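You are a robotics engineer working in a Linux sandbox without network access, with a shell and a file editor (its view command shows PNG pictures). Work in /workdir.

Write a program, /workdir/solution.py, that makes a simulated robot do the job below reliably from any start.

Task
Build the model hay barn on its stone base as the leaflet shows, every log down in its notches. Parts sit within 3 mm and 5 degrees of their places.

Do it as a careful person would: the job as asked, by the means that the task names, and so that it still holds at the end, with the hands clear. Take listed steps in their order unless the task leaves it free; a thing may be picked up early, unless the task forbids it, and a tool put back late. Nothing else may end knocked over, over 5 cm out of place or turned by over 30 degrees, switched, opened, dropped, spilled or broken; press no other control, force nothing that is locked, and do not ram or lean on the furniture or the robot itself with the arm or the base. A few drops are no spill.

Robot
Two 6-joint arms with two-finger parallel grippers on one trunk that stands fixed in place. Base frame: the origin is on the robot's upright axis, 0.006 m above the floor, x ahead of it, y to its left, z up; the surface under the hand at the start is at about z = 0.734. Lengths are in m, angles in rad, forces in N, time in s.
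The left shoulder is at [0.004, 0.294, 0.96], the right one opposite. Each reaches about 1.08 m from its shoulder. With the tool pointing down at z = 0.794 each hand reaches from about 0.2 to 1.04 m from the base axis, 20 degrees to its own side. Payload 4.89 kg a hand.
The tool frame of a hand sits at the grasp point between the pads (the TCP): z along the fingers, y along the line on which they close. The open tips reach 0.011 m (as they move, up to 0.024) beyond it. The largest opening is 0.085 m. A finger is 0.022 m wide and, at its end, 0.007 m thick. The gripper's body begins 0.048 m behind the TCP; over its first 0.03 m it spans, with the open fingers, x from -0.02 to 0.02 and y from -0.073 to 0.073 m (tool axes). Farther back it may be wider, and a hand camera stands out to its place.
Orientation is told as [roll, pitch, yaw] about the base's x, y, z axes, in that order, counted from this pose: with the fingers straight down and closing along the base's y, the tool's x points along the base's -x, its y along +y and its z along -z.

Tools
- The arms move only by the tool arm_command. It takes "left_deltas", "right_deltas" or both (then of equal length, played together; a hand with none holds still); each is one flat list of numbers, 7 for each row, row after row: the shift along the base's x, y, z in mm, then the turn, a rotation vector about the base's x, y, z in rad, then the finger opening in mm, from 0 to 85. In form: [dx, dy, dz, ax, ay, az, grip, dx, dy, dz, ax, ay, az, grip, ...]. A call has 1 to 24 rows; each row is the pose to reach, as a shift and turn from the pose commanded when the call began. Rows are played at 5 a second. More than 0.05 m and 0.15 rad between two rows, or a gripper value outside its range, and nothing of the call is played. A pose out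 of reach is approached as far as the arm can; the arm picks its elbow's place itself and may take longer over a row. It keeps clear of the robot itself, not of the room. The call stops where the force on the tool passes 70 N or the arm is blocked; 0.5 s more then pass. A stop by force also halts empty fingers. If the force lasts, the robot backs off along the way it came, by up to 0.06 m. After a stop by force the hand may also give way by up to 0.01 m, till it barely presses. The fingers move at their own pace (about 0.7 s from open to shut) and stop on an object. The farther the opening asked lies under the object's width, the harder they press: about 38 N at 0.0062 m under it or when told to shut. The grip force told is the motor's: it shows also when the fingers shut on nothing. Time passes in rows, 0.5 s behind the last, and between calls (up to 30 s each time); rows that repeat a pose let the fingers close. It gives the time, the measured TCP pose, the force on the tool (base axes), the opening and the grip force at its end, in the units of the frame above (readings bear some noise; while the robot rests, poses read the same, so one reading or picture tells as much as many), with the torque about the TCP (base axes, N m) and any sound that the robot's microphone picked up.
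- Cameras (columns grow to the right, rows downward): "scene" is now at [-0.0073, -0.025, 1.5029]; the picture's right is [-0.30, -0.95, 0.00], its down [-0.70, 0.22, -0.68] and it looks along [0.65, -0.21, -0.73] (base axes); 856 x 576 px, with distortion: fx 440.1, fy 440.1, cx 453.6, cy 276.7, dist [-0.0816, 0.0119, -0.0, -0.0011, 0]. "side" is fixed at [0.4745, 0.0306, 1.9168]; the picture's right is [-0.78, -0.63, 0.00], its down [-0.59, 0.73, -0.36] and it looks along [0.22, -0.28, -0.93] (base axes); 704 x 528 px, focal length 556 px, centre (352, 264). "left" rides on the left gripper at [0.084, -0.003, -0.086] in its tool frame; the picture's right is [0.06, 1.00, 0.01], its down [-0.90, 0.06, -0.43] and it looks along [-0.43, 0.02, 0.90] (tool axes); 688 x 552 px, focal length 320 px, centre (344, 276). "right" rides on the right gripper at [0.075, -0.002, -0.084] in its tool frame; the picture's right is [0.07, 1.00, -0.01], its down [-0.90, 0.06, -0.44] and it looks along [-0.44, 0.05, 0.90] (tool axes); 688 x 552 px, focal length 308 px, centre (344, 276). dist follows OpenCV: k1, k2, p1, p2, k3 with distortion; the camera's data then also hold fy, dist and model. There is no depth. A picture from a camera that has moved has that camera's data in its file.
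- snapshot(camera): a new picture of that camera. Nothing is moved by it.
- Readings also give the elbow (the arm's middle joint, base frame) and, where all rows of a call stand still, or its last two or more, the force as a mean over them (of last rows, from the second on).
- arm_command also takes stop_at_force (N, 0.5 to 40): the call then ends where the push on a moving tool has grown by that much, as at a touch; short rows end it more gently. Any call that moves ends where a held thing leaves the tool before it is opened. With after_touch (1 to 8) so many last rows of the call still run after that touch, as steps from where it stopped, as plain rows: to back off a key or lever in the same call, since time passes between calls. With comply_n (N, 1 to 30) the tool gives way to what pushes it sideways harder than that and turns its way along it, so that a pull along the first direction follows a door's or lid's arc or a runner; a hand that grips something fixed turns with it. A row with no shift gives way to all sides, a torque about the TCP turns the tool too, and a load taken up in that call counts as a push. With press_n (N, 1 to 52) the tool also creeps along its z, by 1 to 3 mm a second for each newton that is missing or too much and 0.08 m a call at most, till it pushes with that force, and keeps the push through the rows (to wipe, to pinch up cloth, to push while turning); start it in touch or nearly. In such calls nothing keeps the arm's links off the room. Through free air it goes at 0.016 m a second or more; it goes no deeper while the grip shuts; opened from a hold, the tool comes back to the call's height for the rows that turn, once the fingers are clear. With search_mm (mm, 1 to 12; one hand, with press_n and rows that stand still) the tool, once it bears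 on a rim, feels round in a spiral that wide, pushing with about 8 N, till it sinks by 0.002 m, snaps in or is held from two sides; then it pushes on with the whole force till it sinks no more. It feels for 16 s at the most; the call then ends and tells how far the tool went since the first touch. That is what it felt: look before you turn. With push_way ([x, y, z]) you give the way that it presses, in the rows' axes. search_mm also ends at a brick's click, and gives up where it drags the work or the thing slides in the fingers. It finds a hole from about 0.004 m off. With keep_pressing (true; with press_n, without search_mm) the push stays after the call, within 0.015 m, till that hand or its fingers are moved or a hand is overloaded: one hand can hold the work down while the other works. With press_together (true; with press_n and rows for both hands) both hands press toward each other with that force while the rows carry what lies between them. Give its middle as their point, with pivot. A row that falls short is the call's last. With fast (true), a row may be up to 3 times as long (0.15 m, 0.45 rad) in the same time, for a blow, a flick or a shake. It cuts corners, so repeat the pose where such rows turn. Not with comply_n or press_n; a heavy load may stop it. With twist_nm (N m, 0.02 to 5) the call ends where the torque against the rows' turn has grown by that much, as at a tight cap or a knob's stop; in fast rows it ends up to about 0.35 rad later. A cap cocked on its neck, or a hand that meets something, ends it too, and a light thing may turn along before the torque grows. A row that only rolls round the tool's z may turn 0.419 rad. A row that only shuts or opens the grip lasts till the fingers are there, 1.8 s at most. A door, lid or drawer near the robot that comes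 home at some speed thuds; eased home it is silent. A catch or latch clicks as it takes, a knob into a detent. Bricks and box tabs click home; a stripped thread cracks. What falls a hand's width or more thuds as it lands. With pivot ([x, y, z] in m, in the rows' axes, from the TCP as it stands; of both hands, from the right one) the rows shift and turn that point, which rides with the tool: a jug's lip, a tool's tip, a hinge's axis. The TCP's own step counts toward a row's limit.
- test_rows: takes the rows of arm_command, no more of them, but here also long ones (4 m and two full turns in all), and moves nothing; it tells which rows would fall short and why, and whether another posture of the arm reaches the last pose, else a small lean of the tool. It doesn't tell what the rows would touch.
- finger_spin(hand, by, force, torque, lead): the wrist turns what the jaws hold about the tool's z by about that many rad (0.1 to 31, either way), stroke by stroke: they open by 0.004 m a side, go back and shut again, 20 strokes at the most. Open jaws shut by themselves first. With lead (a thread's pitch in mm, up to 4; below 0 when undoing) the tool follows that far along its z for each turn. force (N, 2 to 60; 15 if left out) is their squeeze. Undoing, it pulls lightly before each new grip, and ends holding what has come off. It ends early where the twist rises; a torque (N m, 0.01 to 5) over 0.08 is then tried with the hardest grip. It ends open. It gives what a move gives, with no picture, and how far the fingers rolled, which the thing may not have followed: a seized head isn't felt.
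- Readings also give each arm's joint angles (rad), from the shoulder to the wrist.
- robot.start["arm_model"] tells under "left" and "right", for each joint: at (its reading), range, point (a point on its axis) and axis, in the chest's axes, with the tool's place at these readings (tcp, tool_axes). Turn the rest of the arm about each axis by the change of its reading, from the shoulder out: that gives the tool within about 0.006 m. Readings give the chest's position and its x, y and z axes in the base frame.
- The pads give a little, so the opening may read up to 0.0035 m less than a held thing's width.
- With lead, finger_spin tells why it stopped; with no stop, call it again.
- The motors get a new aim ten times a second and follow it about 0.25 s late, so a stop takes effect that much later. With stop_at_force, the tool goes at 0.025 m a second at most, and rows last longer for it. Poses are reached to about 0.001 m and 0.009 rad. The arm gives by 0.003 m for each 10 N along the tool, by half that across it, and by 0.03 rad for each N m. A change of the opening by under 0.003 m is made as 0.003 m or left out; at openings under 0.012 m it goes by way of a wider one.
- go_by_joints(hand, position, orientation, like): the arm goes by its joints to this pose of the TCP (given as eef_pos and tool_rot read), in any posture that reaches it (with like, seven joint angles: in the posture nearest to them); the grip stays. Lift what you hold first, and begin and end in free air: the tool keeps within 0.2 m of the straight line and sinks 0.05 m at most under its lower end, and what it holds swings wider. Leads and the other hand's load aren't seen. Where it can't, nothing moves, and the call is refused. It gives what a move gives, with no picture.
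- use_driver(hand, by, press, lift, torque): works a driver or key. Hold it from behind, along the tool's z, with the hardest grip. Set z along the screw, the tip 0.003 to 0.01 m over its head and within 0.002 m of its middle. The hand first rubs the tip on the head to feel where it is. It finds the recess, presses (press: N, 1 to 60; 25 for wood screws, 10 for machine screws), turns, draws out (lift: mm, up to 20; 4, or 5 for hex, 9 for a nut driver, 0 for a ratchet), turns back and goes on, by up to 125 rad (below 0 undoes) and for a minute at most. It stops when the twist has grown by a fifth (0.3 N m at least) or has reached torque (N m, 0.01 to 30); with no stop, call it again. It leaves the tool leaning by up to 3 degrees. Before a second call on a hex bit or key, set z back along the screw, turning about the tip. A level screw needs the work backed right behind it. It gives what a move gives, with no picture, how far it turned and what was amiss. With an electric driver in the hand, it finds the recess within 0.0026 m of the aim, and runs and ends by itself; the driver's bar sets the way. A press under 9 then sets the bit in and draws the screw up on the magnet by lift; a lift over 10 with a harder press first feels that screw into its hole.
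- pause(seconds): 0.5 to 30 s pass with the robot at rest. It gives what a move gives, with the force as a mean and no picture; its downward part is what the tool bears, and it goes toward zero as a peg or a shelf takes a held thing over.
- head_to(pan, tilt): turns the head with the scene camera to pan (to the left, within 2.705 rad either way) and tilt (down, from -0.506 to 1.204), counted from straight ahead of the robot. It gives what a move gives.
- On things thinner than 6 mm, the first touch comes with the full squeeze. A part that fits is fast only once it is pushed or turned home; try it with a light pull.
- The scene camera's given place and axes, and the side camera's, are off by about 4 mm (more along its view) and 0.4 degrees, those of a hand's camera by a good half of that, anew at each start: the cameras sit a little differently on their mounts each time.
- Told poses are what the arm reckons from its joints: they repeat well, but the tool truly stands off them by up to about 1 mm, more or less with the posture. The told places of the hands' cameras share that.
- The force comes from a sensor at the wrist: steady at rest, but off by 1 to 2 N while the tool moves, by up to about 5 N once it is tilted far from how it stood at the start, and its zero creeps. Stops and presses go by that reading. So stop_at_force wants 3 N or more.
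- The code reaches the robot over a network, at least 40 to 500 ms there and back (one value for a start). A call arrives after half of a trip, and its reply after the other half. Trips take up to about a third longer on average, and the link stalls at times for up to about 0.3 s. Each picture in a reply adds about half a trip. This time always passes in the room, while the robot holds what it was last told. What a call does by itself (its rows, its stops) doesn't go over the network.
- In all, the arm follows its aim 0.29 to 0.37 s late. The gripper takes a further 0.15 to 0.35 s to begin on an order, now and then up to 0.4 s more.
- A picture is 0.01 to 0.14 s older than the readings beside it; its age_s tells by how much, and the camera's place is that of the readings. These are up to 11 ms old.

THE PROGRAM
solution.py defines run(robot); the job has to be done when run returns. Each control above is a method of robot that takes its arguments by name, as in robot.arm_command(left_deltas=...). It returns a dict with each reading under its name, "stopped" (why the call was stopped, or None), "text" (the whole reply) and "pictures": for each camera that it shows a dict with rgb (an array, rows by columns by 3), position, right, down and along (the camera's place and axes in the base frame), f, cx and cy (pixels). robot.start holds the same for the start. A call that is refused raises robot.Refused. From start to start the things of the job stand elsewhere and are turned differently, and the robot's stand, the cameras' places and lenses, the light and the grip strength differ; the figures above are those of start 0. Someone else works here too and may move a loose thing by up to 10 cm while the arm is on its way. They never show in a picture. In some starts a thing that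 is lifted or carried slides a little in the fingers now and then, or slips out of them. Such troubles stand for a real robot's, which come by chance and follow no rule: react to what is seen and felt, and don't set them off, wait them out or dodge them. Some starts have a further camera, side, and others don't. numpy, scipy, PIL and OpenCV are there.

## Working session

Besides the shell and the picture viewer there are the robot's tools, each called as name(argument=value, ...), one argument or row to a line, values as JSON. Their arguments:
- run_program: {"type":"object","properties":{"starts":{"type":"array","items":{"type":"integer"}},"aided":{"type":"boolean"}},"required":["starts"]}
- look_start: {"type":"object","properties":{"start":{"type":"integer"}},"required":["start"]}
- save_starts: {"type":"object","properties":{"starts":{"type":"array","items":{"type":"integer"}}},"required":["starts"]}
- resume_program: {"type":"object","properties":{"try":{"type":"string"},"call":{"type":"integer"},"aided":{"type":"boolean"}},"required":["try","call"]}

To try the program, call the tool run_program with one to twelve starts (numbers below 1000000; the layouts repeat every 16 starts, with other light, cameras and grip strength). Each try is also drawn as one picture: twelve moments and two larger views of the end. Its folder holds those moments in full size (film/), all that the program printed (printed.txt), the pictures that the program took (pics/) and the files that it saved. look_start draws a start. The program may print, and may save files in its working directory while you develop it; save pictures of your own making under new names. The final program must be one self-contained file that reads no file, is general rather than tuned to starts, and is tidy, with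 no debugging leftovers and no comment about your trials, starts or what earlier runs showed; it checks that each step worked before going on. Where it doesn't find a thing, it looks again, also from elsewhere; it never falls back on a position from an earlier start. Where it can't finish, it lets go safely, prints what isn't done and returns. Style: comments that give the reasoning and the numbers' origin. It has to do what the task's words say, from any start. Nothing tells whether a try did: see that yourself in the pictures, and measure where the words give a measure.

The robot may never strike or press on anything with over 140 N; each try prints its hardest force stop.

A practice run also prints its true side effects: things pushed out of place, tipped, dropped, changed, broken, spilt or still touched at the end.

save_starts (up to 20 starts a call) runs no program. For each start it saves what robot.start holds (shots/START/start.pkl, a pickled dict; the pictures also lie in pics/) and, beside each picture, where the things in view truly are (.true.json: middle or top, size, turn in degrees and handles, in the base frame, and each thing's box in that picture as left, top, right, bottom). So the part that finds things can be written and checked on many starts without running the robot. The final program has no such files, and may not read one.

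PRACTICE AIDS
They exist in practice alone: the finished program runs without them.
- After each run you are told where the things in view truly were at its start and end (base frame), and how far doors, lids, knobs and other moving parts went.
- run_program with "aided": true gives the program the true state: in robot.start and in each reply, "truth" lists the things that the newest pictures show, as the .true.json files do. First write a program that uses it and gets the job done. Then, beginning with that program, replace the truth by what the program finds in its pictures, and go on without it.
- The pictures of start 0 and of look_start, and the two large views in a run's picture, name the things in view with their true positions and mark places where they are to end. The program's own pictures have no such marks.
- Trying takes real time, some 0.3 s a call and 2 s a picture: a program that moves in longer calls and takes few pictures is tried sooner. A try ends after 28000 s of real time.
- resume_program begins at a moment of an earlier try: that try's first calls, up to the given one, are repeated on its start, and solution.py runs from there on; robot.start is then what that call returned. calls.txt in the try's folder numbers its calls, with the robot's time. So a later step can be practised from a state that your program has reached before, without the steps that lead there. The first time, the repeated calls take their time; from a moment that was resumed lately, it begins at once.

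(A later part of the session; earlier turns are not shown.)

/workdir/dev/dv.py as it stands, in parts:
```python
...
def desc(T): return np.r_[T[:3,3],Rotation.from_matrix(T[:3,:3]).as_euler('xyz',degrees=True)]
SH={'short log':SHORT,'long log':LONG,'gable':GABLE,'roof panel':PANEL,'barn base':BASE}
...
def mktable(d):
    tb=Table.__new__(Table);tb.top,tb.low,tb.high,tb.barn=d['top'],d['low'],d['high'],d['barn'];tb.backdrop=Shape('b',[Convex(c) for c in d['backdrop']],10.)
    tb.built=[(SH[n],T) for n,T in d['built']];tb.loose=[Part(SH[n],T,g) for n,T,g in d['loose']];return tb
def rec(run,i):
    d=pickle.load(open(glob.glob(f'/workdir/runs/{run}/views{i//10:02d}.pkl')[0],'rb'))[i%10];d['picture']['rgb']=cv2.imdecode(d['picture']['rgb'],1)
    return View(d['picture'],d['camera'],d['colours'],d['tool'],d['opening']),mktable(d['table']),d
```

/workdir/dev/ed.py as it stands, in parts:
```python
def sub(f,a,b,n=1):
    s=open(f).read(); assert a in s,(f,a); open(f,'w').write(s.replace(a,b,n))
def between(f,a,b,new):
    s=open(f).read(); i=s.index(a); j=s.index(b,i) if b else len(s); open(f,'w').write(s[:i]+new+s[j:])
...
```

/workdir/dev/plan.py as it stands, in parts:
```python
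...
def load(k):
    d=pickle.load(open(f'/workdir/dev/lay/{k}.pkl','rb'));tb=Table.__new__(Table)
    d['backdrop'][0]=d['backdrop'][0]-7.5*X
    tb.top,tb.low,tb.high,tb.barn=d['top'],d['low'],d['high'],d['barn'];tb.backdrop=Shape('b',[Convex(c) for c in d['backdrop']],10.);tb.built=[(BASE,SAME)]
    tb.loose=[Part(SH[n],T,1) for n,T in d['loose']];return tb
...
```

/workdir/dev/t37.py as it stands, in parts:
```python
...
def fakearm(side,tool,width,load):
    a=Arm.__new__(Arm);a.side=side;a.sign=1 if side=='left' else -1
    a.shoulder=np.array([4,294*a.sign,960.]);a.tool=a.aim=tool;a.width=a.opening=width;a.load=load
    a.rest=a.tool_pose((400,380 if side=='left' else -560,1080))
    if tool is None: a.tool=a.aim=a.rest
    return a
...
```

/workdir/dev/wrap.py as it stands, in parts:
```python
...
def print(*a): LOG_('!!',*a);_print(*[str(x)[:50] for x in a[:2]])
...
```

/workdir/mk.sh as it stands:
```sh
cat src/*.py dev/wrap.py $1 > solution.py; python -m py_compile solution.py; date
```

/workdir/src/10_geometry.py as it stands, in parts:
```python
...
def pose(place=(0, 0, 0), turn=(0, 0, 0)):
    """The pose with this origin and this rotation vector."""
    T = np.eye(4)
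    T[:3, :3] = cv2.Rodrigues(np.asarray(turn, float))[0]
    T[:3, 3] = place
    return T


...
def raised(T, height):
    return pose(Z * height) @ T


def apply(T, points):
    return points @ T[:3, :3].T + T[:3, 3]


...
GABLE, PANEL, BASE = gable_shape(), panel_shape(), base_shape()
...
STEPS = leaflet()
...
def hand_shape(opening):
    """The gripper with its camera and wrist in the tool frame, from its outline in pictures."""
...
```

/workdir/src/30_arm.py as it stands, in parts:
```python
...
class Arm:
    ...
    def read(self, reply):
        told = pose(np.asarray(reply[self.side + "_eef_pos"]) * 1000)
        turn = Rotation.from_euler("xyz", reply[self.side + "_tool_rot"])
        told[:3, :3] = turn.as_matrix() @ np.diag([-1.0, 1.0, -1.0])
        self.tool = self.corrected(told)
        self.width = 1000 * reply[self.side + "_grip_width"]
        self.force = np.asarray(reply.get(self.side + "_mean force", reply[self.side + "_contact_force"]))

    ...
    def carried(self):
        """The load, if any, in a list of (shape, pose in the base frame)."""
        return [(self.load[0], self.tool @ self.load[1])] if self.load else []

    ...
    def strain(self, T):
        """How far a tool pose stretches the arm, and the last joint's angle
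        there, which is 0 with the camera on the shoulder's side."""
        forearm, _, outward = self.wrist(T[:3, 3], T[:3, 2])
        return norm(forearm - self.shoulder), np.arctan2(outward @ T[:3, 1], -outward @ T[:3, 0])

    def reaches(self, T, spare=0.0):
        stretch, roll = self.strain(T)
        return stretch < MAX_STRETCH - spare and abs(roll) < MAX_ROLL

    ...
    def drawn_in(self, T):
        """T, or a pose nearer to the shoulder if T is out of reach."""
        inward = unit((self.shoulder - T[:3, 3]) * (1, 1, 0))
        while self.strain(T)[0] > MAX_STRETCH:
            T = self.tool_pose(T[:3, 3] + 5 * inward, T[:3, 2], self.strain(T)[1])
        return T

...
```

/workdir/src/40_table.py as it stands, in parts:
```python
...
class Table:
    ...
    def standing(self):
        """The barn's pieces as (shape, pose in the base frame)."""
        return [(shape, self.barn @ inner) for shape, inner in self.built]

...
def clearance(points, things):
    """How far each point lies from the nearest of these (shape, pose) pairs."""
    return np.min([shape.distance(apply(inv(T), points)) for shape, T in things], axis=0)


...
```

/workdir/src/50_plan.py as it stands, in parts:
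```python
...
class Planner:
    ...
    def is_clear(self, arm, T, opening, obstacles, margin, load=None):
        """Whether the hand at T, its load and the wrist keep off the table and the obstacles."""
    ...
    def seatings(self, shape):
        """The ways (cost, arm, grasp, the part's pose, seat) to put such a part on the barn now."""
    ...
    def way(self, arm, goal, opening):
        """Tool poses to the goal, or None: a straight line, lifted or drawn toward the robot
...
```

```bash
cd /workdir && ls runs/027_start418 | head -50; cat dev/show.py; cat dev/slip2.py; python dev/show.py v/a.png 2 027_start418:148 027_start418:155 027_start418:177 027_start418:125
```

```text
calls.txt
film
film.png
log.txt
pics
printed.txt
solution.py
views00.pkl
views01.pkl
views02.pkl
views03.pkl
views04.pkl
views05.pkl
views06.pkl
views07.pkl
views08.pkl
views09.pkl
views10.pkl
views11.pkl
views12.pkl
views13.pkl
views14.pkl
views15.pkl
views16.pkl
views17.pkl
views18.pkl
views19.pkl
views20.pkl
views21.pkl
views22.pkl
exec(open('/workdir/dev/dv.py').read())
# show.py out cols run:i ...   draws the recorded table state and load on each view
ims=[]
for a in sys.argv[3:]:
    run,i=a.split(':');v,tb,d=rec(run+'/' if 'start' in run else run,int(i)) if 0 else rec(run,int(i))
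    im=drawmap(v,tb)
    if d['load']:
        for q in v.edges(SH[d['load'][0]],v.tool@d['load'][1])[1]: cv2.circle(im,tuple(np.rint(q).astype(int).tolist()),1,(0,255,0),-1)
    im=cv2.resize(im,(688,552));cv2.putText(im,a,(5,20),0,.6,(0,255,255),2);ims.append(im)
c=int(sys.argv[2]);ims+=[0*ims[0]]*(-len(ims)%c)
cv2.imwrite(sys.argv[1],np.vstack([np.hstack(ims[i:i+c]) for i in range(0,len(ims),c)]))

# dev only: opens the fingers part way through some carries
_g0=_Spy.__getattr__;_S=dict(rng=None,arm=None,n=0)
_go=Builder.go
def _go2(self,arm,goal,opening=None):
    if _S['rng'] is None:_S['rng']=np.random.default_rng(int(abs(self.robot.start['left_eef_pos'][1])*1e4)+SEED)
    _S['arm']=(arm,self.table) if arm.load and len(self.table.built)>=12+1.2*_S['n'] and norm((goal-self.table.barn)[:2,3])<110 and _S['rng'].random()<PSLIP and _S['n']<NSLIP else None
    try: return _go(self,arm,goal,opening)
    finally:_S['arm']=None
Builder.go=_go2
def _g1(s,k):
    f=_g0(s,k)
    if k!='arm_command' or not _S['arm']: return f
    def g(**kw):
        arm,tb=_S['arm'];key=arm.side+'_deltas';rows=np.reshape(kw[key],(-1,7));_S['arm']=None;_S['n']+=1
        k=int(_S['rng'].integers(int(len(rows)*LATE),max(len(rows)-2,int(len(rows)*LATE)+1)));rows=rows[:k+3];rows[k:,6]=min(arm.width+25,85)
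        f(**{key:rows.ravel().tolist()});d=f(**{key:[0]*7*2});d['stopped']='forced';LOG_('FORCED',k);return d
    return g
_Spy.__getattr__=_g1
SEED,PSLIP,NSLIP,LATE=5,0.6,5,0.55
```

View /workdir/v/a.png

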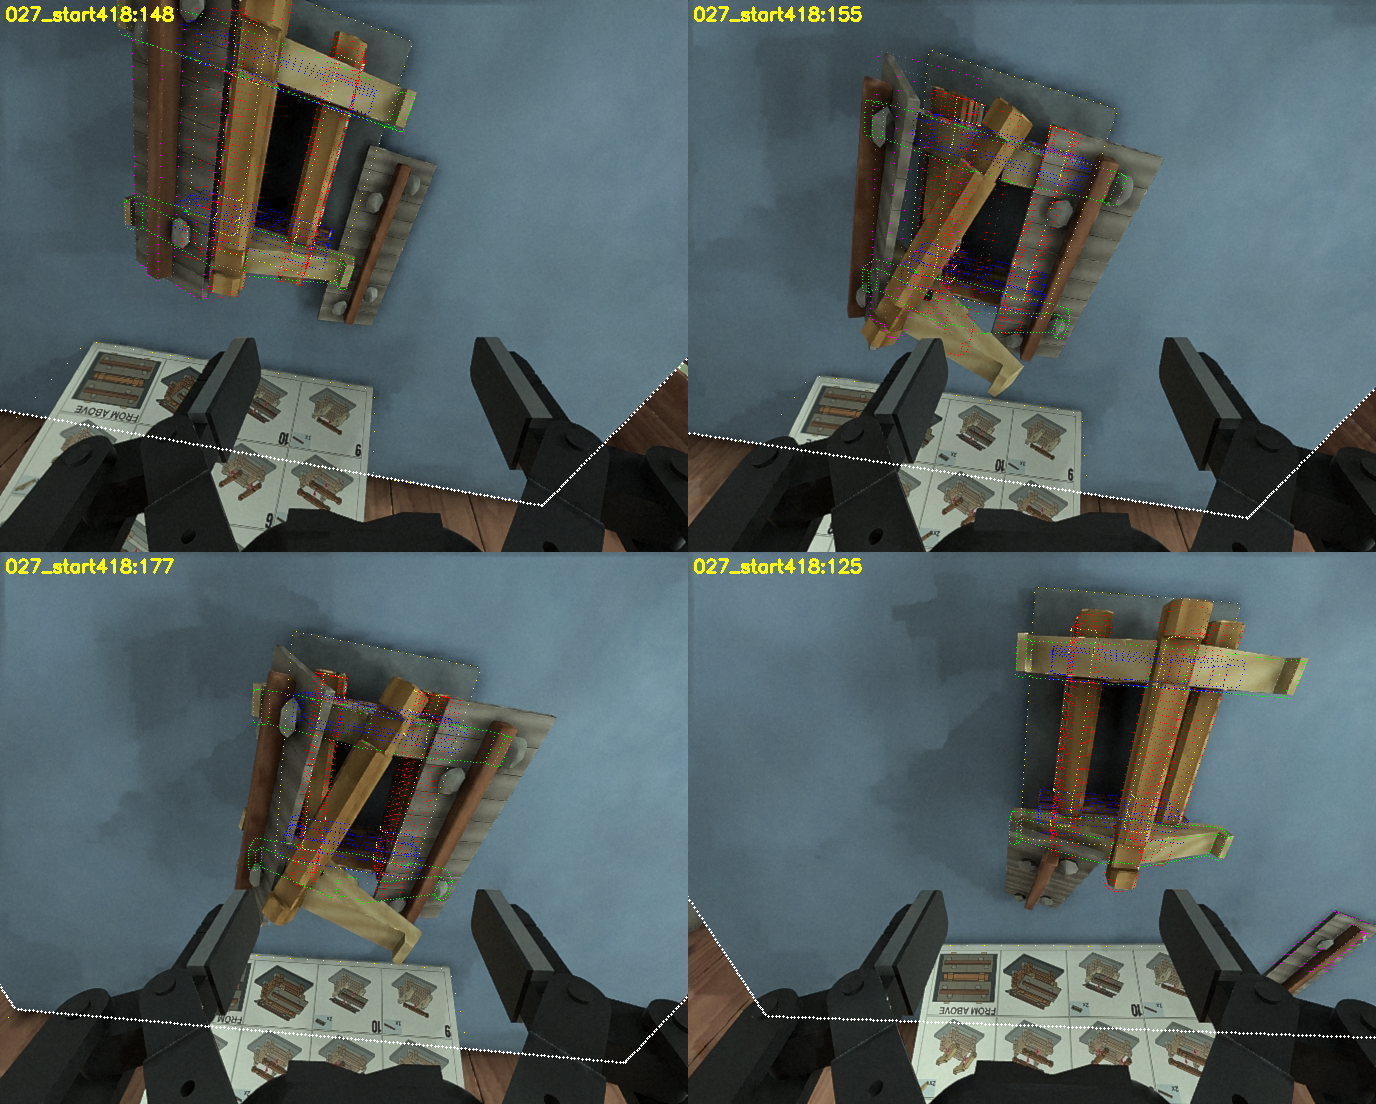

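```bash
cd /workdir && cat dev/t37.py; cat dev/dv.py; cat dev/ed.py; grep -n "" runs/027_start418/calls.txt | awk -F' ' '{print}' | sed -n '455,500p' | cut -c1-220
```

```text
exec(open('/workdir/dev/dv.py').read())
def fakearm(side,tool,width,load):
    a=Arm.__new__(Arm);a.side=side;a.sign=1 if side=='left' else -1
    a.shoulder=np.array([4,294*a.sign,960.]);a.tool=a.aim=tool;a.width=a.opening=width;a.load=load
    a.rest=a.tool_pose((400,380 if side=='left' else -560,1080))
    if tool is None: a.tool=a.aim=a.rest
    return a
if __name__=='__main__':
    run='018_start217'
    v,tb,d=rec(run,109);v2,_,_=rec(run,110)
    a=fakearm('right',v.tool,12,(SH[d['load'][0]],d['load'][1]));o=fakearm('left',None,85,None)
    pl=Planner(tb,[o,a]);w=pl.way(a,v2.tool,0)
    st=tb.standing()
    for T in w:
        print(desc(inv(tb.barn)@T).round(0),clearance(apply(T@a.load[1],a.load[0].points),st).min().round(1),clearance(apply(T,hand_shape(12).points),st).min().round(1))
import glob, json, pickle, sys, os, time
exec(''.join(open(f).read() for f in sorted(glob.glob('/workdir/src/*.py'))))
np.set_printoptions(precision=2,suppress=True,linewidth=170)
def loadpk(f):
    return list(pickle.load(open(f,'rb'))['pictures'].items())[0]
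def loadpng(f):
    p=json.load(open(f[:-4]+'.json')); p['rgb']=cv2.imread(f)[...,::-1].copy(); return p
def toolT(d,h):
    T=pose(np.array(d[h+'_eef_pos'])*1000); T[:3,:3]=Rotation.from_euler('xyz',d[h+'_tool_rot']).as_matrix()@np.diag([-1.,1,-1]); return T
def mounts(s):
    d=pickle.load(open(f'/workdir/shots/{s}/start.pkl','rb'))
    return {h:inv(toolT(d,h))@camera_pose(d['pictures'][h]) for h in ('left','right')}
def mkview(p,mount,opening=85):
    C=camera_pose(p); return View(p,C,tool=C@inv(mount),opening=opening)
def draw(view,items,scale=2,res=True):
    im=cv2.resize(view.picture['rgb'][...,::-1],None,fx=scale,fy=scale,interpolation=cv2.INTER_CUBIC)
    cs,_=cv2.findContours(cv2.resize((~view.clear).astype(np.uint8),None,fx=scale,fy=scale,interpolation=0),cv2.RETR_LIST,cv2.CHAIN_APPROX_SIMPLE)
    cv2.drawContours(im,cs,-1,(255,0,255),1)
    for i,(s,T) in enumerate(items):
        m=view.match(s,T,2,items[:i]+items[i+1:]); r=m.misses(T)
        for q,e,w in zip(view.project(apply(T,m.points)),r,m.weight):
            cv2.circle(im,tuple(np.rint(((q+.5)*scale-.5)*8).astype(int).tolist()),8 if scale>1 else 4,(255,128,0) if w<.1 else (0,255,0) if abs(e)<.9 else (0,0,255),-1,cv2.LINE_AA,3)
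    return im
def flatpose(x,y,z,yaw): return pose((x,y,z),Z*yaw*DEG)
def desc(T): return np.r_[T[:3,3],Rotation.from_matrix(T[:3,:3]).as_euler('xyz',degrees=True)]
SH={'short log':SHORT,'long log':LONG,'gable':GABLE,'roof panel':PANEL,'barn base':BASE}
def truth(s):
    th={}
    for f in glob.glob(f'/workdir/shots/{s}/pics/*.true.json'):
        for t in json.load(open(f))['things']: th[(t['name'],tuple(t['centre']))]=t
    return [(SH[t['name']],flatpose(t['centre'][0]*1000,t['centre'][1]*1000,t['foot_top_z'][0]*1000,t['yaw'])) for t in th.values()]
STARTS=sorted(int(x) for x in os.listdir('/workdir/shots'))
COL={'short log':(255,0,0),'long log':(0,0,255),'gable':(0,255,0),'roof panel':(255,0,255)}
def drawmap(view,tb,scale=1):
    im=cv2.resize(view.picture['rgb'][...,::-1],None,fx=scale,fy=scale,interpolation=cv2.INTER_CUBIC)
    for sh,T in [(p.shape,p.T) for p in tb.loose]+tb.standing()+[(tb.backdrop,tb.top)]:
        for q in view.edges(sh,T)[1]: cv2.circle(im,tuple(np.rint((q+.5)*scale-.5).astype(int).tolist()),0,COL.get(sh.name,(0,255,255)),-1)
    c=tb.cells
    for q in view.project(np.vstack([c[0],c[-1],c[:,0],c[:,-1]]))[::3].clip(-1e4,1e4): cv2.circle(im,tuple(np.rint(q*scale).astype(int).tolist()),1,(255,255,255),-1)
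    return im
def score(tb,th):
    miss=[];err=[0];used=[]
    for sh,T in th:
        if sh is BASE: continue
        c=[p for p in tb.loose if p.shape is sh and norm(p.T[:2,3]-T[:2,3])<25]
        if c: err.append(norm(c[0].T[:2,3]-T[:2,3]));used.append(c[0])
        else: miss.append((sh.name,T[:2,3].round().tolist()))
    return f"n {[sum(p.shape is s for p in tb.loose) for s in (SHORT,LONG,GABLE,PANEL)]} err med {np.median(err):.1f} max {max(err):.1f} miss {miss}"
def LOG_(*a): print(*a)
SH['stone base']=BASE
def mktable(d):
    tb=Table.__new__(Table);tb.top,tb.low,tb.high,tb.barn=d['top'],d['low'],d['high'],d['barn'];tb.backdrop=Shape('b',[Convex(c) for c in d['backdrop']],10.)
    tb.built=[(SH[n],T) for n,T in d['built']];tb.loose=[Part(SH[n],T,g) for n,T,g in d['loose']];return tb
def rec(run,i):
    d=pickle.load(open(glob.glob(f'/workdir/runs/{run}/views{i//10:02d}.pkl')[0],'rb'))[i%10];d['picture']['rgb']=cv2.imdecode(d['picture']['rgb'],1)
    return View(d['picture'],d['camera'],d['colours'],d['tool'],d['opening']),mktable(d['table']),d
def sub(f,a,b,n=1):
    s=open(f).read(); assert a in s,(f,a); open(f,'w').write(s.replace(a,b,n))
def between(f,a,b,new):
    s=open(f).read(); i=s.index(a); j=s.index(b,i) if b else len(s); open(f,'w').write(s[:i]+new+s[j:])
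G,V,A,T,P,J=['/workdir/src/'+n+'.py' for n in ('10_geometry','20_vision','30_arm','40_table','50_plan','60_job')]
455:455 889.1 s arm_command
456:456 889.2 s snapshot
457:457 890.8 s arm_command
458:458 890.9 s snapshot
459:459 892.5 s arm_command
460:460 892.6 s snapshot
461:461 894.2 s arm_command
462:462 894.2 s snapshot
463:463 895.9 s arm_command
464:464 895.9 s snapshot
465:465 903.7 s arm_command
466:466 903.8 s snapshot
467:467 905.1 s arm_command
468:468 908.2 s arm_command
469:469 909.9 s arm_command
470:470 911.6 s arm_command
471:471 911.7 s snapshot
472:472 914.3 s arm_command
473:473 915.9 s arm_command
474:474 917.8 s arm_command
475:475 917.9 s snapshot
476:476 919.6 s arm_command
477:477 919.7 s snapshot
478:478 921.3 s arm_command
479:479 921.4 s snapshot
480:480 923.0 s arm_command
481:481 923.1 s snapshot
482:482 924.7 s arm_command
483:483 924.8 s snapshot
484:484 934.0 s arm_command
485:485 938.0 s arm_command
486:486 938.2 s snapshot
487:487 940.6 s arm_command
488:488 940.7 s snapshot
489:489 943.4 s arm_command
490:490 943.4 s snapshot
491:491 945.4 s arm_command
492:492 950.0 s arm_command
493:493 950.1 s snapshot
494:494 952.1 s arm_command
495:495 952.2 s snapshot
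496:496 955.6 s arm_command
497:497 955.7 s snapshot
498:498 957.3 s arm_command
499:499 957.4 s snapshot
500:500 959.0 s arm_command
```

```bash
cd /workdir && cat > dev/t42.py <<'EOF'
__name__='x';exec(open('/workdir/dev/t37.py').read())
run='027_start418'
v,tb,d=rec(run,154)
# restore seat identities
tb.built=[tb.built[0]]+[(s,next(q for sh,qs in STEPS for q in qs if sh is s and np.allclose(q,T))) for s,T in tb.built[1:]]
a=fakearm('right',v.tool,12,(SH[d['load'][0]],d['load'][1]));o=fakearm('left',None,85,None)
pl=Planner(tb,[o,a])
c=[s for s in pl.seatings(PANEL) if s[1] is a and s[2].params==(0,-28,-8,0)]
for cost,arm,g,end,seat in c:
    down=-(tb.barn@seat)[:3,2]
    goal=a.drawn_in(pose(-25*down)@end@inv(a.load[1]))
    w=pl.way(a,goal,0);st=tb.standing();print()
    for T in [a.aim]+w:
        print(desc(inv(tb.barn)@T).round(0),clearance(apply(T@a.load[1],a.load[0].points),st).min().round(1),clearance(apply(T,hand_shape(12).points),st).min().round(1))
EOF
python dev/t42.py; python dev/show.py v/a.png 2 027_start418:153 027_start418:154
```

```text
[ -41. -126.  101. -166.    7.    3.] 6.5 8.4
[ -41. -126.  131. -166.    7.    3.] 1.7 12.1
[ -41. -126.  161. -166.    7.    3.] 20.5 32.7
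[ -23. -112.  161. -164.    7.    3.] 18.5 29.1
[  -5.  -98.  161. -162.    7.    3.] 14.9 35.3
[  12.  -85.  173. -160.    7.    3.] 21.4 34.5
[  30.  -71.  173. -158.    7.    3.] 16.0 25.9
[  30.  -71.  173. -158.    7.    3.] 16.0 25.9

[ -41. -126.  101. -166.    7.    3.] 6.5 8.4
[ -41. -126.  131. -166.    7.    3.] 1.7 12.1
[ -40. -124.  161. -165.    5.   10.] 20.4 32.0
[ -40. -121.  161. -164.    2.   17.] 20.4 31.3
[ -40. -119.  161. -164.   -1.   25.] 20.2 30.6
[ -39. -117.  161. -164.   -4.   32.] 19.8 29.9
[ -39. -114.  161. -165.   -7.   39.] 19.2 29.2
[ -38. -112.  161. -166.   -9.   47.] 18.4 28.5
[ -38. -109.  161. -168.  -12.   54.] 17.5 27.8
[ -37. -107.  161. -170.  -14.   62.] 16.5 27.0
[ -37. -104.  161. -173.  -16.   70.] 15.7 26.2
[ -36. -102.  176. -175.  -17.   78.] 28.0 39.3
[ -36. -100.  176. -179.  -18.   86.] 26.8 38.5
[-35. -97. 176. 178. -18.  94.] 26.1 37.6
[-35. -95. 176. 175. -18. 102.] 24.9 36.7
[-34. -92. 176. 172. -17. 110.] 23.8 35.8
[-34. -90. 176. 169. -16. 118.] 22.8 34.8
[-34. -88. 176. 166. -14. 126.] 19.8 33.8
[-33. -85. 176. 163. -12. 134.] 18.5 32.9
[-33. -83. 176. 161.  -9. 141.] 17.3 31.9
[-32. -80. 176. 160.  -6. 149.] 17.5 30.9
[-32. -78. 176. 158.  -3. 156.] 17.6 29.9
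[-31. -76. 176. 158.   0. 163.] 18.4 29.1
[-31. -73. 176. 158.   4. 170.] 17.5 28.2
[-30. -71. 173. 158.   7. 177.] 16.0 25.9
[-30. -71. 173. 158.   7. 177.] 16.0 25.9
```

View /workdir/v/a.png

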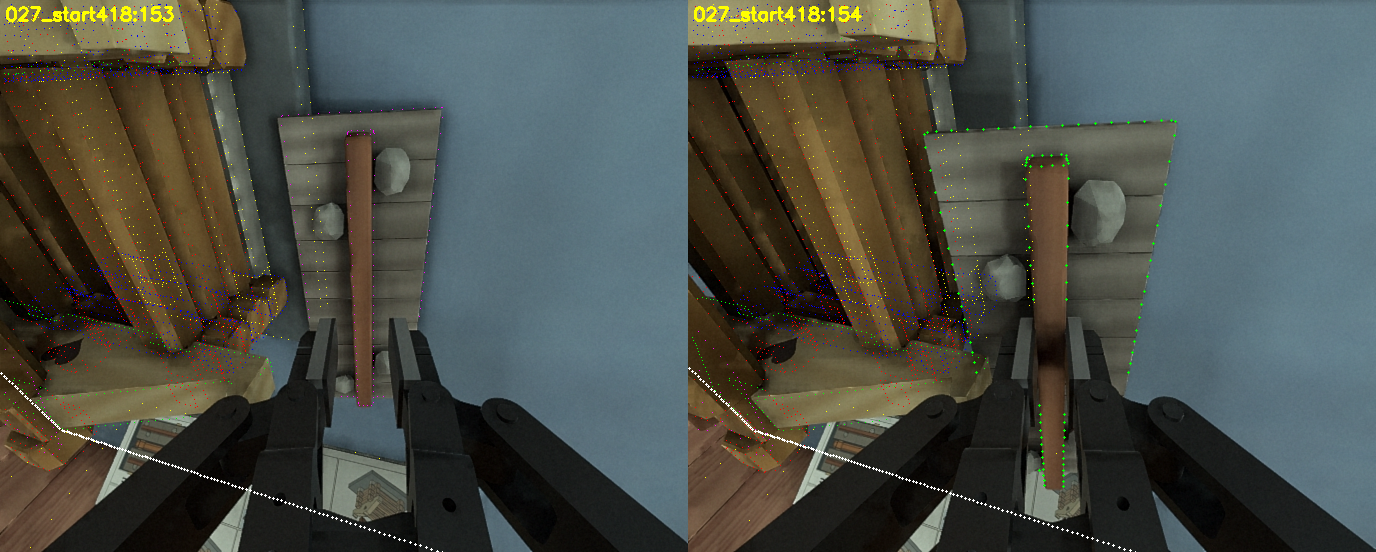

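```bash
cd /workdir && cp -r src src_v5 && cat > /tmp/e.py <<'EOF'
exec(open('/workdir/dev/ed.py').read())
between(P,"    def way(self, arm, goal, opening):",None,'''    def way(self, arm, goal, opening):
        """Tool poses from where the hand is to the goal, or None."""
        opening, step = max(opening, arm.width), 30 if arm.load else 40
        first, last = (self.out_from_under(arm, T, opening) for T in (arm.aim, goal))
        corners = self.crossing(arm, first, last, opening, step)
        if corners is None:
            return None
        # The arm cuts corners unless their rows are repeated.
        leaving = [] if first is arm.aim else arm.line(arm.aim, first, 10) + [first] * 2
        entering = [goal] if last is goal else [last] * 2 + arm.line(last, goal, 10)
        return leaving + [T for A, B in zip(corners, corners[1:]) if norm(A - B) > 0.01
                          for T in arm.line(A, B, 1.2 * step)] + entering

    def out_from_under(self, arm, T, opening):
        """T, or else the nearest pose beside it, if the hand and its load can rise from there past the eaves."""
        def open_above(P):
            return all(self.is_clear(arm, raised(P, lift), opening, self.table.standing(), 8, arm.load)
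                       for lift in range(12, 110, 12))

        if not open_above(T):
            for distance, side in itertools.product(range(10, 100, 10), (Y, -Y, X, -X)):
                out = pose(self.table.barn[:3, :3] @ side * distance) @ T
                if arm.reaches(out) and open_above(out) and all(
                        self.is_clear(arm, P, opening, self.obstacles(), 0, arm.load) for P in arm.line(T, out, 8)):
                    return out
        return T

    def crossing(self, arm, first, last, opening, step):
        """The corners of a way between two poses, or None: a straight line, lifted or drawn toward
        the robot where something is in the way.  A load is carried low, so that it can't fall far."""
        other, ends = self.other(arm), (first, last)
        obstacles = [*self.obstacles(), (hand_shape(round(other.width)), other.aim), *other.carried()]
        if arm.load:
            ends = [raised(T, min(first[2, 3], last[2, 3]) - T[2, 3]) for T in ends]
        line = [ends[0], *arm.line(*ends, step)[:-1], ends[1]]
        detours = sorted(itertools.product((0, 30, 60, 110), range(0, 330, 15)), key=lambda d: 3 * d[0] + d[1])

        def aside(i, back, up):
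            return arm.drawn_in(pose(Z * up - back * self.table.top[:3, 0]) @ line[i])

        @lru_cache(maxsize=None)
        def passes(i, back, up):
            # Near its two ends a way can't keep farther off than they are.
            margin = min(14, *(0.4 * norm((line[i] - end)[:2] * (70, 70, 70, 1)) for end in ends))
            return self.is_clear(arm, aside(i, back, up), opening, obstacles, margin, arm.load)

        index, needed = np.arange(len(line)), np.zeros((len(line), 2))
        needed[[0, -1], 1] = (first - ends[0])[2, 3], (last - ends[1])[2, 3]
        # The arm cuts corners, so a detour begins a step early and is ramped.
        # The ramp is checked in its turn, since it may lead up into the eaves.
        ramp = step * np.maximum(abs(index[:, None] - index) - 1, 0)[..., None]
        while blocked := [(i, least) for i, least in enumerate((needed - ramp).max(1)[1:-1], 1)
                          if not passes(i, *least)]:
            for i, least in blocked:
                detour = next((d for d in detours if (d >= least).all() and passes(i, *d)), None)
                if detour is None:
                    return None
                needed[i] = detour
        return [first, *(aside(i, *d) for i, d in enumerate((needed - ramp).max(1))), last]
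''')
EOF
python /tmp/e.py && python dev/t42.py | head -24; ls runs | wc -l; du -sh runs; df -h . | tail -1
```

```text
[ -41. -126.  101. -166.    7.    3.] 6.5 8.4
[ -41. -136.  101. -166.    7.    3.] 6.5 17.9
[ -41. -146.  101. -166.    7.    3.] 7.7 26.4
[ -41. -156.  101. -166.    7.    3.] 16.0 30.8
[ -41. -156.  101. -166.    7.    3.] 16.0 30.8
[ -41. -156.  101. -166.    7.    3.] 16.0 30.8
[ -41. -156.  131. -166.    7.    3.] 16.0 37.7
[ -41. -156.  161. -166.    7.    3.] 31.7 43.9
[ -23. -135.  161. -164.    7.    3.] 24.9 36.9
[  -5. -113.  161. -162.    7.    3.] 19.1 35.3
[  12.  -92.  173. -160.    7.    3.] 23.9 35.0
[  30.  -71.  173. -158.    7.    3.] 16.0 25.9
[  30.  -71.  173. -158.    7.    3.] 16.0 25.9

[ -41. -126.  101. -166.    7.    3.] 6.5 8.4
[ -41. -136.  101. -166.    7.    3.] 6.5 17.9
[ -41. -146.  101. -166.    7.    3.] 7.7 26.4
[ -41. -156.  101. -166.    7.    3.] 16.0 30.8
[ -41. -156.  101. -166.    7.    3.] 16.0 30.8
[ -41. -156.  101. -166.    7.    3.] 16.0 30.8
[ -41. -156.  116. -166.    7.    3.] 16.0 37.7
[ -40. -153.  146. -165.    5.   10.] 17.3 35.0
[ -40. -149.  146. -164.    2.   17.] 16.6 32.6
93
11G	runs
/dev/vda        252G   14G   68G  17% /
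```

```bash
cd /workdir && cat > dev/t43.py <<'EOF'
__name__='x';exec(open('/workdir/dev/t37.py').read())
# dense clearance of replanned ways
def recs(run):
    for f in sorted(glob.glob(f'/workdir/runs/{run}/views*.pkl')):
        for d in pickle.load(open(f,'rb')): d['picture']=None; yield d
def gap(bodies,things):
    g=99
    for s,P in bodies:
        for o,Q in things:
            if norm(apply(P,s.middle)-apply(Q,o.middle))>s.radius+o.radius+15: continue
            for one,oth,T in ((s,o,inv(Q)@P),(o,s,inv(P)@Q)):
                p=apply(T,one.points);p=p[((p>oth.low-15)&(p<oth.high+15)).all(1)]
                if len(p): g=min(g,oth.distance(p).min())
    return g
n=0;tt=0;outs=0
for run in sys.argv[1:]:
    R=[d for d in recs(run)]
    for i,(d,e) in enumerate(zip(R,R[1:])):
        if d['side']=='head' or d['side']!=e['side'] or not d['table'] or bool(d['load'])!=bool(e['load']) or norm(d['tool']-e['tool'])<66: continue
        tb=mktable(e['table'] if not d['load'] else d['table']);load=d['load'] and (SH[d['load'][0]],d['load'][1])
        if d['tool'][2,3]>tb.height+240 and e['tool'][2,3]>tb.height+240: continue
        a=fakearm(d['side'],d['tool'],d['opening'],load);o=fakearm('left' if d['side']=='right' else 'right',None,85,None)
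        pl=Planner(tb,[o,a]);t=time.time();w=pl.way(a,e['tool'],0 if load else e['opening']);tt+=time.time()-t;n+=1
        if w is None: print(run,i,'NO WAY');continue
        op=max(d['opening'],e['opening'])
        moved=[pl.out_from_under(a,T,op) is not T for T in (a.aim,e['tool'])];outs+=any(moved)
        w=[a.aim]+w;dense=[a.aim]+[T for A,B in zip(w,w[1:]) if norm(A-B)>.01 for T in a.line(A,B,6)]
        ob=pl.obstacles()
        g=np.array([gap([(hand_shape(round(op)),T)]+([(load[0],T@load[1])] if load else []),ob) for T in dense])
        if g.min()<min(7,g[0]-.5,g[-1]-.5) or any(moved): print(run,i,load and load[0].name,moved,'ends',g[[0,-1]].round(1),'min',g.min().round(1),'at',g.argmin(),len(g),flush=True)
print(n,tt/n,outs)
EOF
export OMP_NUM_THREADS=1; (python dev/t43.py $(ls runs | grep ^026) > /tmp/a.txt 2>&1 &  python dev/t43.py $(ls runs | grep ^027) > /tmp/b.txt 2>&1; wait); cat /tmp/a.txt /tmp/b.txt
```

```text
026_start408 92 long log [False, False] ends [99.  14.3] min 5.3 at 26 35
026_start408 129 None [False, False] ends [99.   9.2] min 4.7 at 27 31
026_start412 134 roof panel [False, False] ends [99.  13.1] min -3.0 at 12 66
026_start414 100 long log [False, False] ends [99.  13.6] min 5.5 at 51 60
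026_start415 147 roof panel [False, False] ends [30.2 15. ] min -4.6 at 8 61
026_start415 158 None [False, False] ends [35.9 99. ] min 5.8 at 10 37
304 0.04854706557173478 0
027_start413 71 long log [False, False] ends [99.  13.3] min 5.9 at 36 45
027_start417 108 gable [False, False] ends [99.  12.4] min 1.1 at 52 62
027_start417 119 gable [True, False] ends [ 2.8 99. ] min 2.8 at 0 77
027_start418 74 long log [False, False] ends [99.  13.5] min 5.3 at 45 55
027_start418 152 None [False, True] ends [99.   2.3] min 2.3 at 37 38
027_start420 87 long log [False, False] ends [99.  14.3] min 5.8 at 25 35
027_start421 62 short log [False, False] ends [99. 99.] min 7.0 at 87 97
027_start421 85 gable [False, False] ends [24.3 13.9] min 2.2 at 12 22
027_start422 90 gable [False, False] ends [21. 99.] min 1.9 at 9 20
306 0.04619015353957033 2
```

```bash
cd /workdir && cat > dev/t44.py <<'EOF'
import sys
args=sys.argv[1:];sys.argv=sys.argv[:1]
exec(open('/workdir/dev/t43.py').read().split('n=0;tt')[0])
for arg in args:
    run,i=arg.split(':');i=int(i);_,tb,d=rec(run,i);_,_,e=rec(run,i+1)
    load=d['load'] and (SH[d['load'][0]],d['load'][1])
    a=fakearm(d['side'],d['tool'],d['opening'],load);o=fakearm('left' if d['side']=='right' else 'right',None,85,None)
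    pl=Planner(tb,[o,a]);w=[a.aim]+pl.way(a,e['tool'],0 if load else e['opening']);op=max(d['opening'],e['opening']);ob=pl.obstacles()
    print(arg,len(tb.built))
    G=lambda T:gap([(hand_shape(round(op)),T)]+([(load[0],T@load[1])] if load else []),ob)
    for A,B in zip(w,w[1:]):
        print(desc(inv(tb.barn)@A).round(0),round(G(A),1),round(min(G(T) for T in a.line(A,B,4)),1))
EOF
python dev/t44.py 026_start412:134 026_start415:147 027_start417:108 027_start421:85 027_start422:90
```

```text
026_start412:134 16
[ -25. -187.   91. -180.    1. -168.] 99 99
[ -30. -172.  111. -180.    1. -168.] 99 1.7
[ -35. -158.  131. -180.    1. -168.] 1.7 -2.9
[ -40. -144.  151. -180.    1. -169.] 5.5 7.7
[ -29. -144.  181. -177.    0. -170.] 31.7 25.8
[ -23. -130.  181. -175.   -0. -171.] 25.8 26.1
[ -22. -101.  196. -172.   -0. -172.] 99 99
[ -21.  -73.  211. -170.   -0. -174.] 99 99
[ -20.  -44.  211. -168.   -0. -175.] 99 99
[ -19.  -16.  211. -165.   -0. -176.] 99 99
[ -18.   13.  211. -163.    0. -178.] 99 99
[ -16.   41.  196. -160.    0. -179.] 99 22.7
[ -15.   70.  181. -158.    1. -180.] 22.7 13.1
[ -15.   70.  170. -158.    1. -180.] 13.1 13.1
026_start415:147 16
[  -9. -156.   94.  180.   16.  175.] 30.2 4.2
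[ -13. -142.  114.  180.   16.  175.] 4.2 -4.4
[ -18. -128.  134.  180.   16.  175.] -2.0 -3.7
[ -23. -114.  154.  179.   16.  174.] 5.4 7.7
[ -15. -114.  184. -178.   16.  176.] 26.9 69.3
[ -11. -100.  199. -175.   16.  178.] 99 65.0
[ -12.  -71.  214. -172.   16.  179.] 69.9 67.2
[ -13.  -43.  214. -169.   16. -180.] 67.4 66.7
[ -14.  -15.  214. -166.   16. -178.] 73.3 73.9
[ -16.   14.  214. -163.   16. -177.] 99 74.9
[ -17.   42.  199. -160.   15. -175.] 74.9 24.2
[ -18.   70.  184. -157.   15. -174.] 24.2 15.0
[ -18.   70.  174. -157.   15. -174.] 15.0 15.0
027_start417:108 13
[379.  24. 100. 180.   0.  81.] 99 99
[351.  22. 100. 180.   0.  82.] 99 99
[322.  20. 100. 180.   0.  83.] 99 99
[294.  18. 100. 180.   0.  83.] 99 99
[265.  15. 100. 180.   0.  84.] 99 99
[237.  13. 100. 180.   0.  85.] 99 99
[208.  11. 100. 180.  -0.  86.] 99 99
[180.   9. 100. 180.  -0.  86.] 99 24.8
[151.   7. 100. 180.  -0.  87.] 24.8 18.6
[137.   6. 111. 180.  -0.  87.] 18.6 14.5
[123.   5. 123. 180.  -0.  88.] 14.5 1.1
[108.   4. 138. 180.  -0.  88.] 1.1 1.1
[ 94.   3. 153. 180.  -0.  89.] 12.5 12.4
[ 66.   1. 153. 180.  -0.  90.] 12.4 12.4
027_start421:85 13
[ 152.   -3.  100. -180.    0.   84.] 24.3 20.8
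[ 137.   -2.  112. -180.    0.   85.] 20.8 13.0
[ 123.   -2.  124. -180.    0.   86.] 13.0 2.2
[ 109.   -1.  139. -180.    0.   87.] 2.2 3.6
[  95.   -1.  154. -180.    0.   88.] 14.1 13.9
[  66.   -0.  154. -180.   -0.   90.] 13.9 13.9
027_start422:90 13
[143.  -3. 102. 180.  -8.  88.] 21.0 10.3
[118.  -3. 127. 180.  -8.  88.] 10.3 1.9
[105.  -3. 142. 180.  -8.  89.] 2.5 3.7
[ 92.  -3. 157. 180.  -8.  89.] 99 99
[ 67.  -4. 157. 180.  -8.  90.] 99 99
```

```bash
cd /workdir && cat > /tmp/e.py <<'EOF'
exec(open('/workdir/dev/ed.py').read())
between(P,"        def aside(i, back, up):",None,'''        def corner(i, back, up):
            back *= 0 < i < len(line) - 1
            return arm.drawn_in(pose(Z * up - back * self.table.top[:3, 0]) @ line[i])

        def margin(T):
            # Near its two ends a way can't keep farther off than they are.
            return min(12, *(0.3 * norm((T - end)[:2] * (70, 70, 70, 1)) for end in ends))

        @lru_cache(maxsize=None)
        def passes(i, before, after):
            return all(margin(T) < 1 or self.is_clear(arm, T, opening, obstacles, margin(T), arm.load)
                       for T in arm.line(corner(i, *before), corner(i + 1, *after), 14))

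        index, needed = np.arange(len(line)), np.zeros((len(line), 2))
        needed[[0, -1], 1] = (first - ends[0])[2, 3], (last - ends[1])[2, 3]
        # The arm cuts corners, so a detour begins a step early and is ramped.
        # The ramp is checked in its turn, since it may lead up into the eaves.
        ramp = step * np.maximum(abs(index[:, None] - index) - 1, 0)[..., None]
        while True:
            aside = [tuple(detour) for detour in (needed - ramp).max(1)]
            blocked = [i for i in index[:-1] if not passes(i, *aside[i:i + 2])]
            if not blocked:
                return [first, *(corner(i, *aside[i]) for i in index), last]
            for i in blocked:
                least = np.max(aside[i:i + 2], 0)
                detour = next((d for d in [tuple(least), *detours] if (d >= least).all() and passes(i, d, d)), None)
                if detour is None:
                    return None
                needed[i:i + 2] = np.maximum(needed[i:i + 2], detour)
''')
EOF
python /tmp/e.py; export OMP_NUM_THREADS=1; python dev/t44.py 026_start412:134  027_start421:85;  (python dev/t43.py $(ls runs | grep '^02[46]') > /tmp/a.txt 2>&1 &  python dev/t43.py $(ls runs | grep '^02[57]') > /tmp/b.txt 2>&1; wait); cat /tmp/a.txt /tmp/b.txt
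```

```text
026_start412:134 16
[ -25. -187.   91. -180.    1. -168.] 99 99
[ -30. -172.  116. -180.    1. -168.] 99 1.7
[ -35. -158.  141. -180.    1. -168.] 1.7 2.2
[ -40. -144.  166. -180.    1. -169.] 18.7 21.3
[ -29. -144.  181. -177.    0. -170.] 31.7 99
[ -23. -130.  196. -175.   -0. -171.] 99 99
[ -22. -101.  211. -172.   -0. -172.] 99 99
[ -21.  -73.  211. -170.   -0. -174.] 99 99
[ -20.  -44.  211. -168.   -0. -175.] 99 99
[ -19.  -16.  211. -165.   -0. -176.] 99 99
[ -18.   13.  211. -163.    0. -178.] 99 99
[ -16.   41.  211. -160.    0. -179.] 99 99
[ -15.   70.  196. -158.    1. -180.] 99 13.1
[ -15.   70.  170. -158.    1. -180.] 13.1 13.1
027_start421:85 13
[ 152.   -3.  100. -180.    0.   84.] 24.3 26.0
[ 152.   -3.  127. -180.    0.   84.] 28.5 28.5
[ 152.   -3.  154. -180.    0.   84.] 99 14.8
[ 123.   -2.  154. -180.    0.   86.] 14.8 14.1
[  95.   -1.  154. -180.    0.   88.] 14.1 13.9
[  66.   -0.  154. -180.   -0.   90.] 13.9 13.9
024_start401 135 roof panel [False, False] ends [28.  14.5] min -2.5 at 10 35
026_start408 129 None [False, False] ends [99.   9.2] min 4.7 at 27 31
026_start412 134 roof panel [False, False] ends [99.  13.1] min 1.7 at 10 66
026_start415 147 roof panel [False, False] ends [30.2 15. ] min -4.9 at 8 64
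026_start415 158 None [False, False] ends [35.9 99. ] min 5.8 at 10 37
889 0.06729589243439373 0
027_start417 119 gable [True, False] ends [ 2.8 99. ] min 2.8 at 0 78
027_start418 152 None [False, True] ends [99.   2.3] min 2.3 at 37 38
538 0.09837938773144576 2
```

```bash
cd /workdir && cat > /tmp/t.py <<'EOF'
__name__='x';exec(open('/workdir/dev/t37.py').read())
d=pickle.load(open('/workdir/shots/0/start.pkl','rb'))
for s in('left','right'):print(1000*np.add(d['chest position'],d['arm_model'][s]['point'][0]))
for arg in '026_start412:134 026_start415:147 024_start401:135'.split():
    run,i=arg.split(':');_,tb,d=rec(run,int(i))
    a=fakearm(d['side'],d['tool'],12,None);print(d['side'],desc(a.aim),a.strain(a.aim),a.strain(raised(a.aim,75)),desc(tb.barn))
EOF
python /tmp/t.py
```

```text
[ 60.1 420.  960.1]
[  60.1 -420.   960.1]
right [ 941.63 -211.47  824.03 -179.71    0.6   -93.06] (np.float64(836.7859130077001), np.float64(-1.575130407839461)) (np.float64(849.5079162014827), np.float64(-1.575130407839461)) [ 767.81 -139.22  733.12    0.      0.     75.09]
right [ 963.4  -205.97  842.19  179.65   15.66 -107.54] (np.float64(839.2740455912513), np.float64(-1.3750616374903735)) (np.float64(852.3987888789737), np.float64(-1.3750616374903735)) [ 812.64 -163.27  748.64    0.      0.     77.41]
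right [914.38 -37.73 830.78 179.38  31.95 -81.91] (np.float64(835.4024815091138), np.float64(-1.7485287608103615)) (np.float64(846.4502676724809), np.float64(-1.7485287608103615)) [745.18 -23.82 737.66   0.     0.    91.49]
```

```bash
cd /workdir && sed -i 's/np.array(\[4,294\*a.sign,960.\])/np.array([60.1,420*a.sign,960.1])/' dev/t37.py && cat > /tmp/e.py <<'EOF'
exec(open('/workdir/dev/ed.py').read())
sub(P,'''            return all(self.is_clear(arm, raised(P, lift), opening, self.table.standing(), 8, arm.load)
''','''            return all(self.is_clear(arm, arm.drawn_in(raised(P, lift)), opening, self.table.standing(), 8, arm.load)
''')
EOF
python /tmp/e.py; export OMP_NUM_THREADS=1; (python dev/t43.py $(ls runs | grep '^02[246]') > /tmp/a.txt 2>&1 &  python dev/t43.py $(ls runs | grep '^02[1357]') > /tmp/b.txt 2>&1; wait); cat /tmp/a.txt /tmp/b.txt
```

```text
026_start408 129 None [False, False] ends [99.   9.2] min 4.7 at 27 31
026_start414 56 short log [False, False] ends [ 9.8 99. ] min 6.2 at 17 95
889 0.06887795391447499 0
027_start417 119 gable [True, False] ends [ 2.8 99. ] min 2.8 at 0 81
027_start418 152 None [False, True] ends [99.   2.3] min 2.3 at 37 38
027_start422 27 short log [False, False] ends [13.6 14.7] min 6.7 at 12 69
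538 0.10145297945653639 2
```

```bash
cd /workdir && sh mk.sh && tail -5 solution.py
```

```text
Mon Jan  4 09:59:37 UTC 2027
    try: _run(_Spy(robot))
    except Exception: LOG_(_tb.format_exc());_print(_tb.format_exc()[-700:])
    LOG_('cpu',_time.process_time()-t)
    open('log.txt','w').write('\n'.join(_log)+'\n')
    for i in range(0,len(_views),10): _pk.dump(_views[i:i+10],open(f'views{i//10:02d}.pkl','wb'))
```

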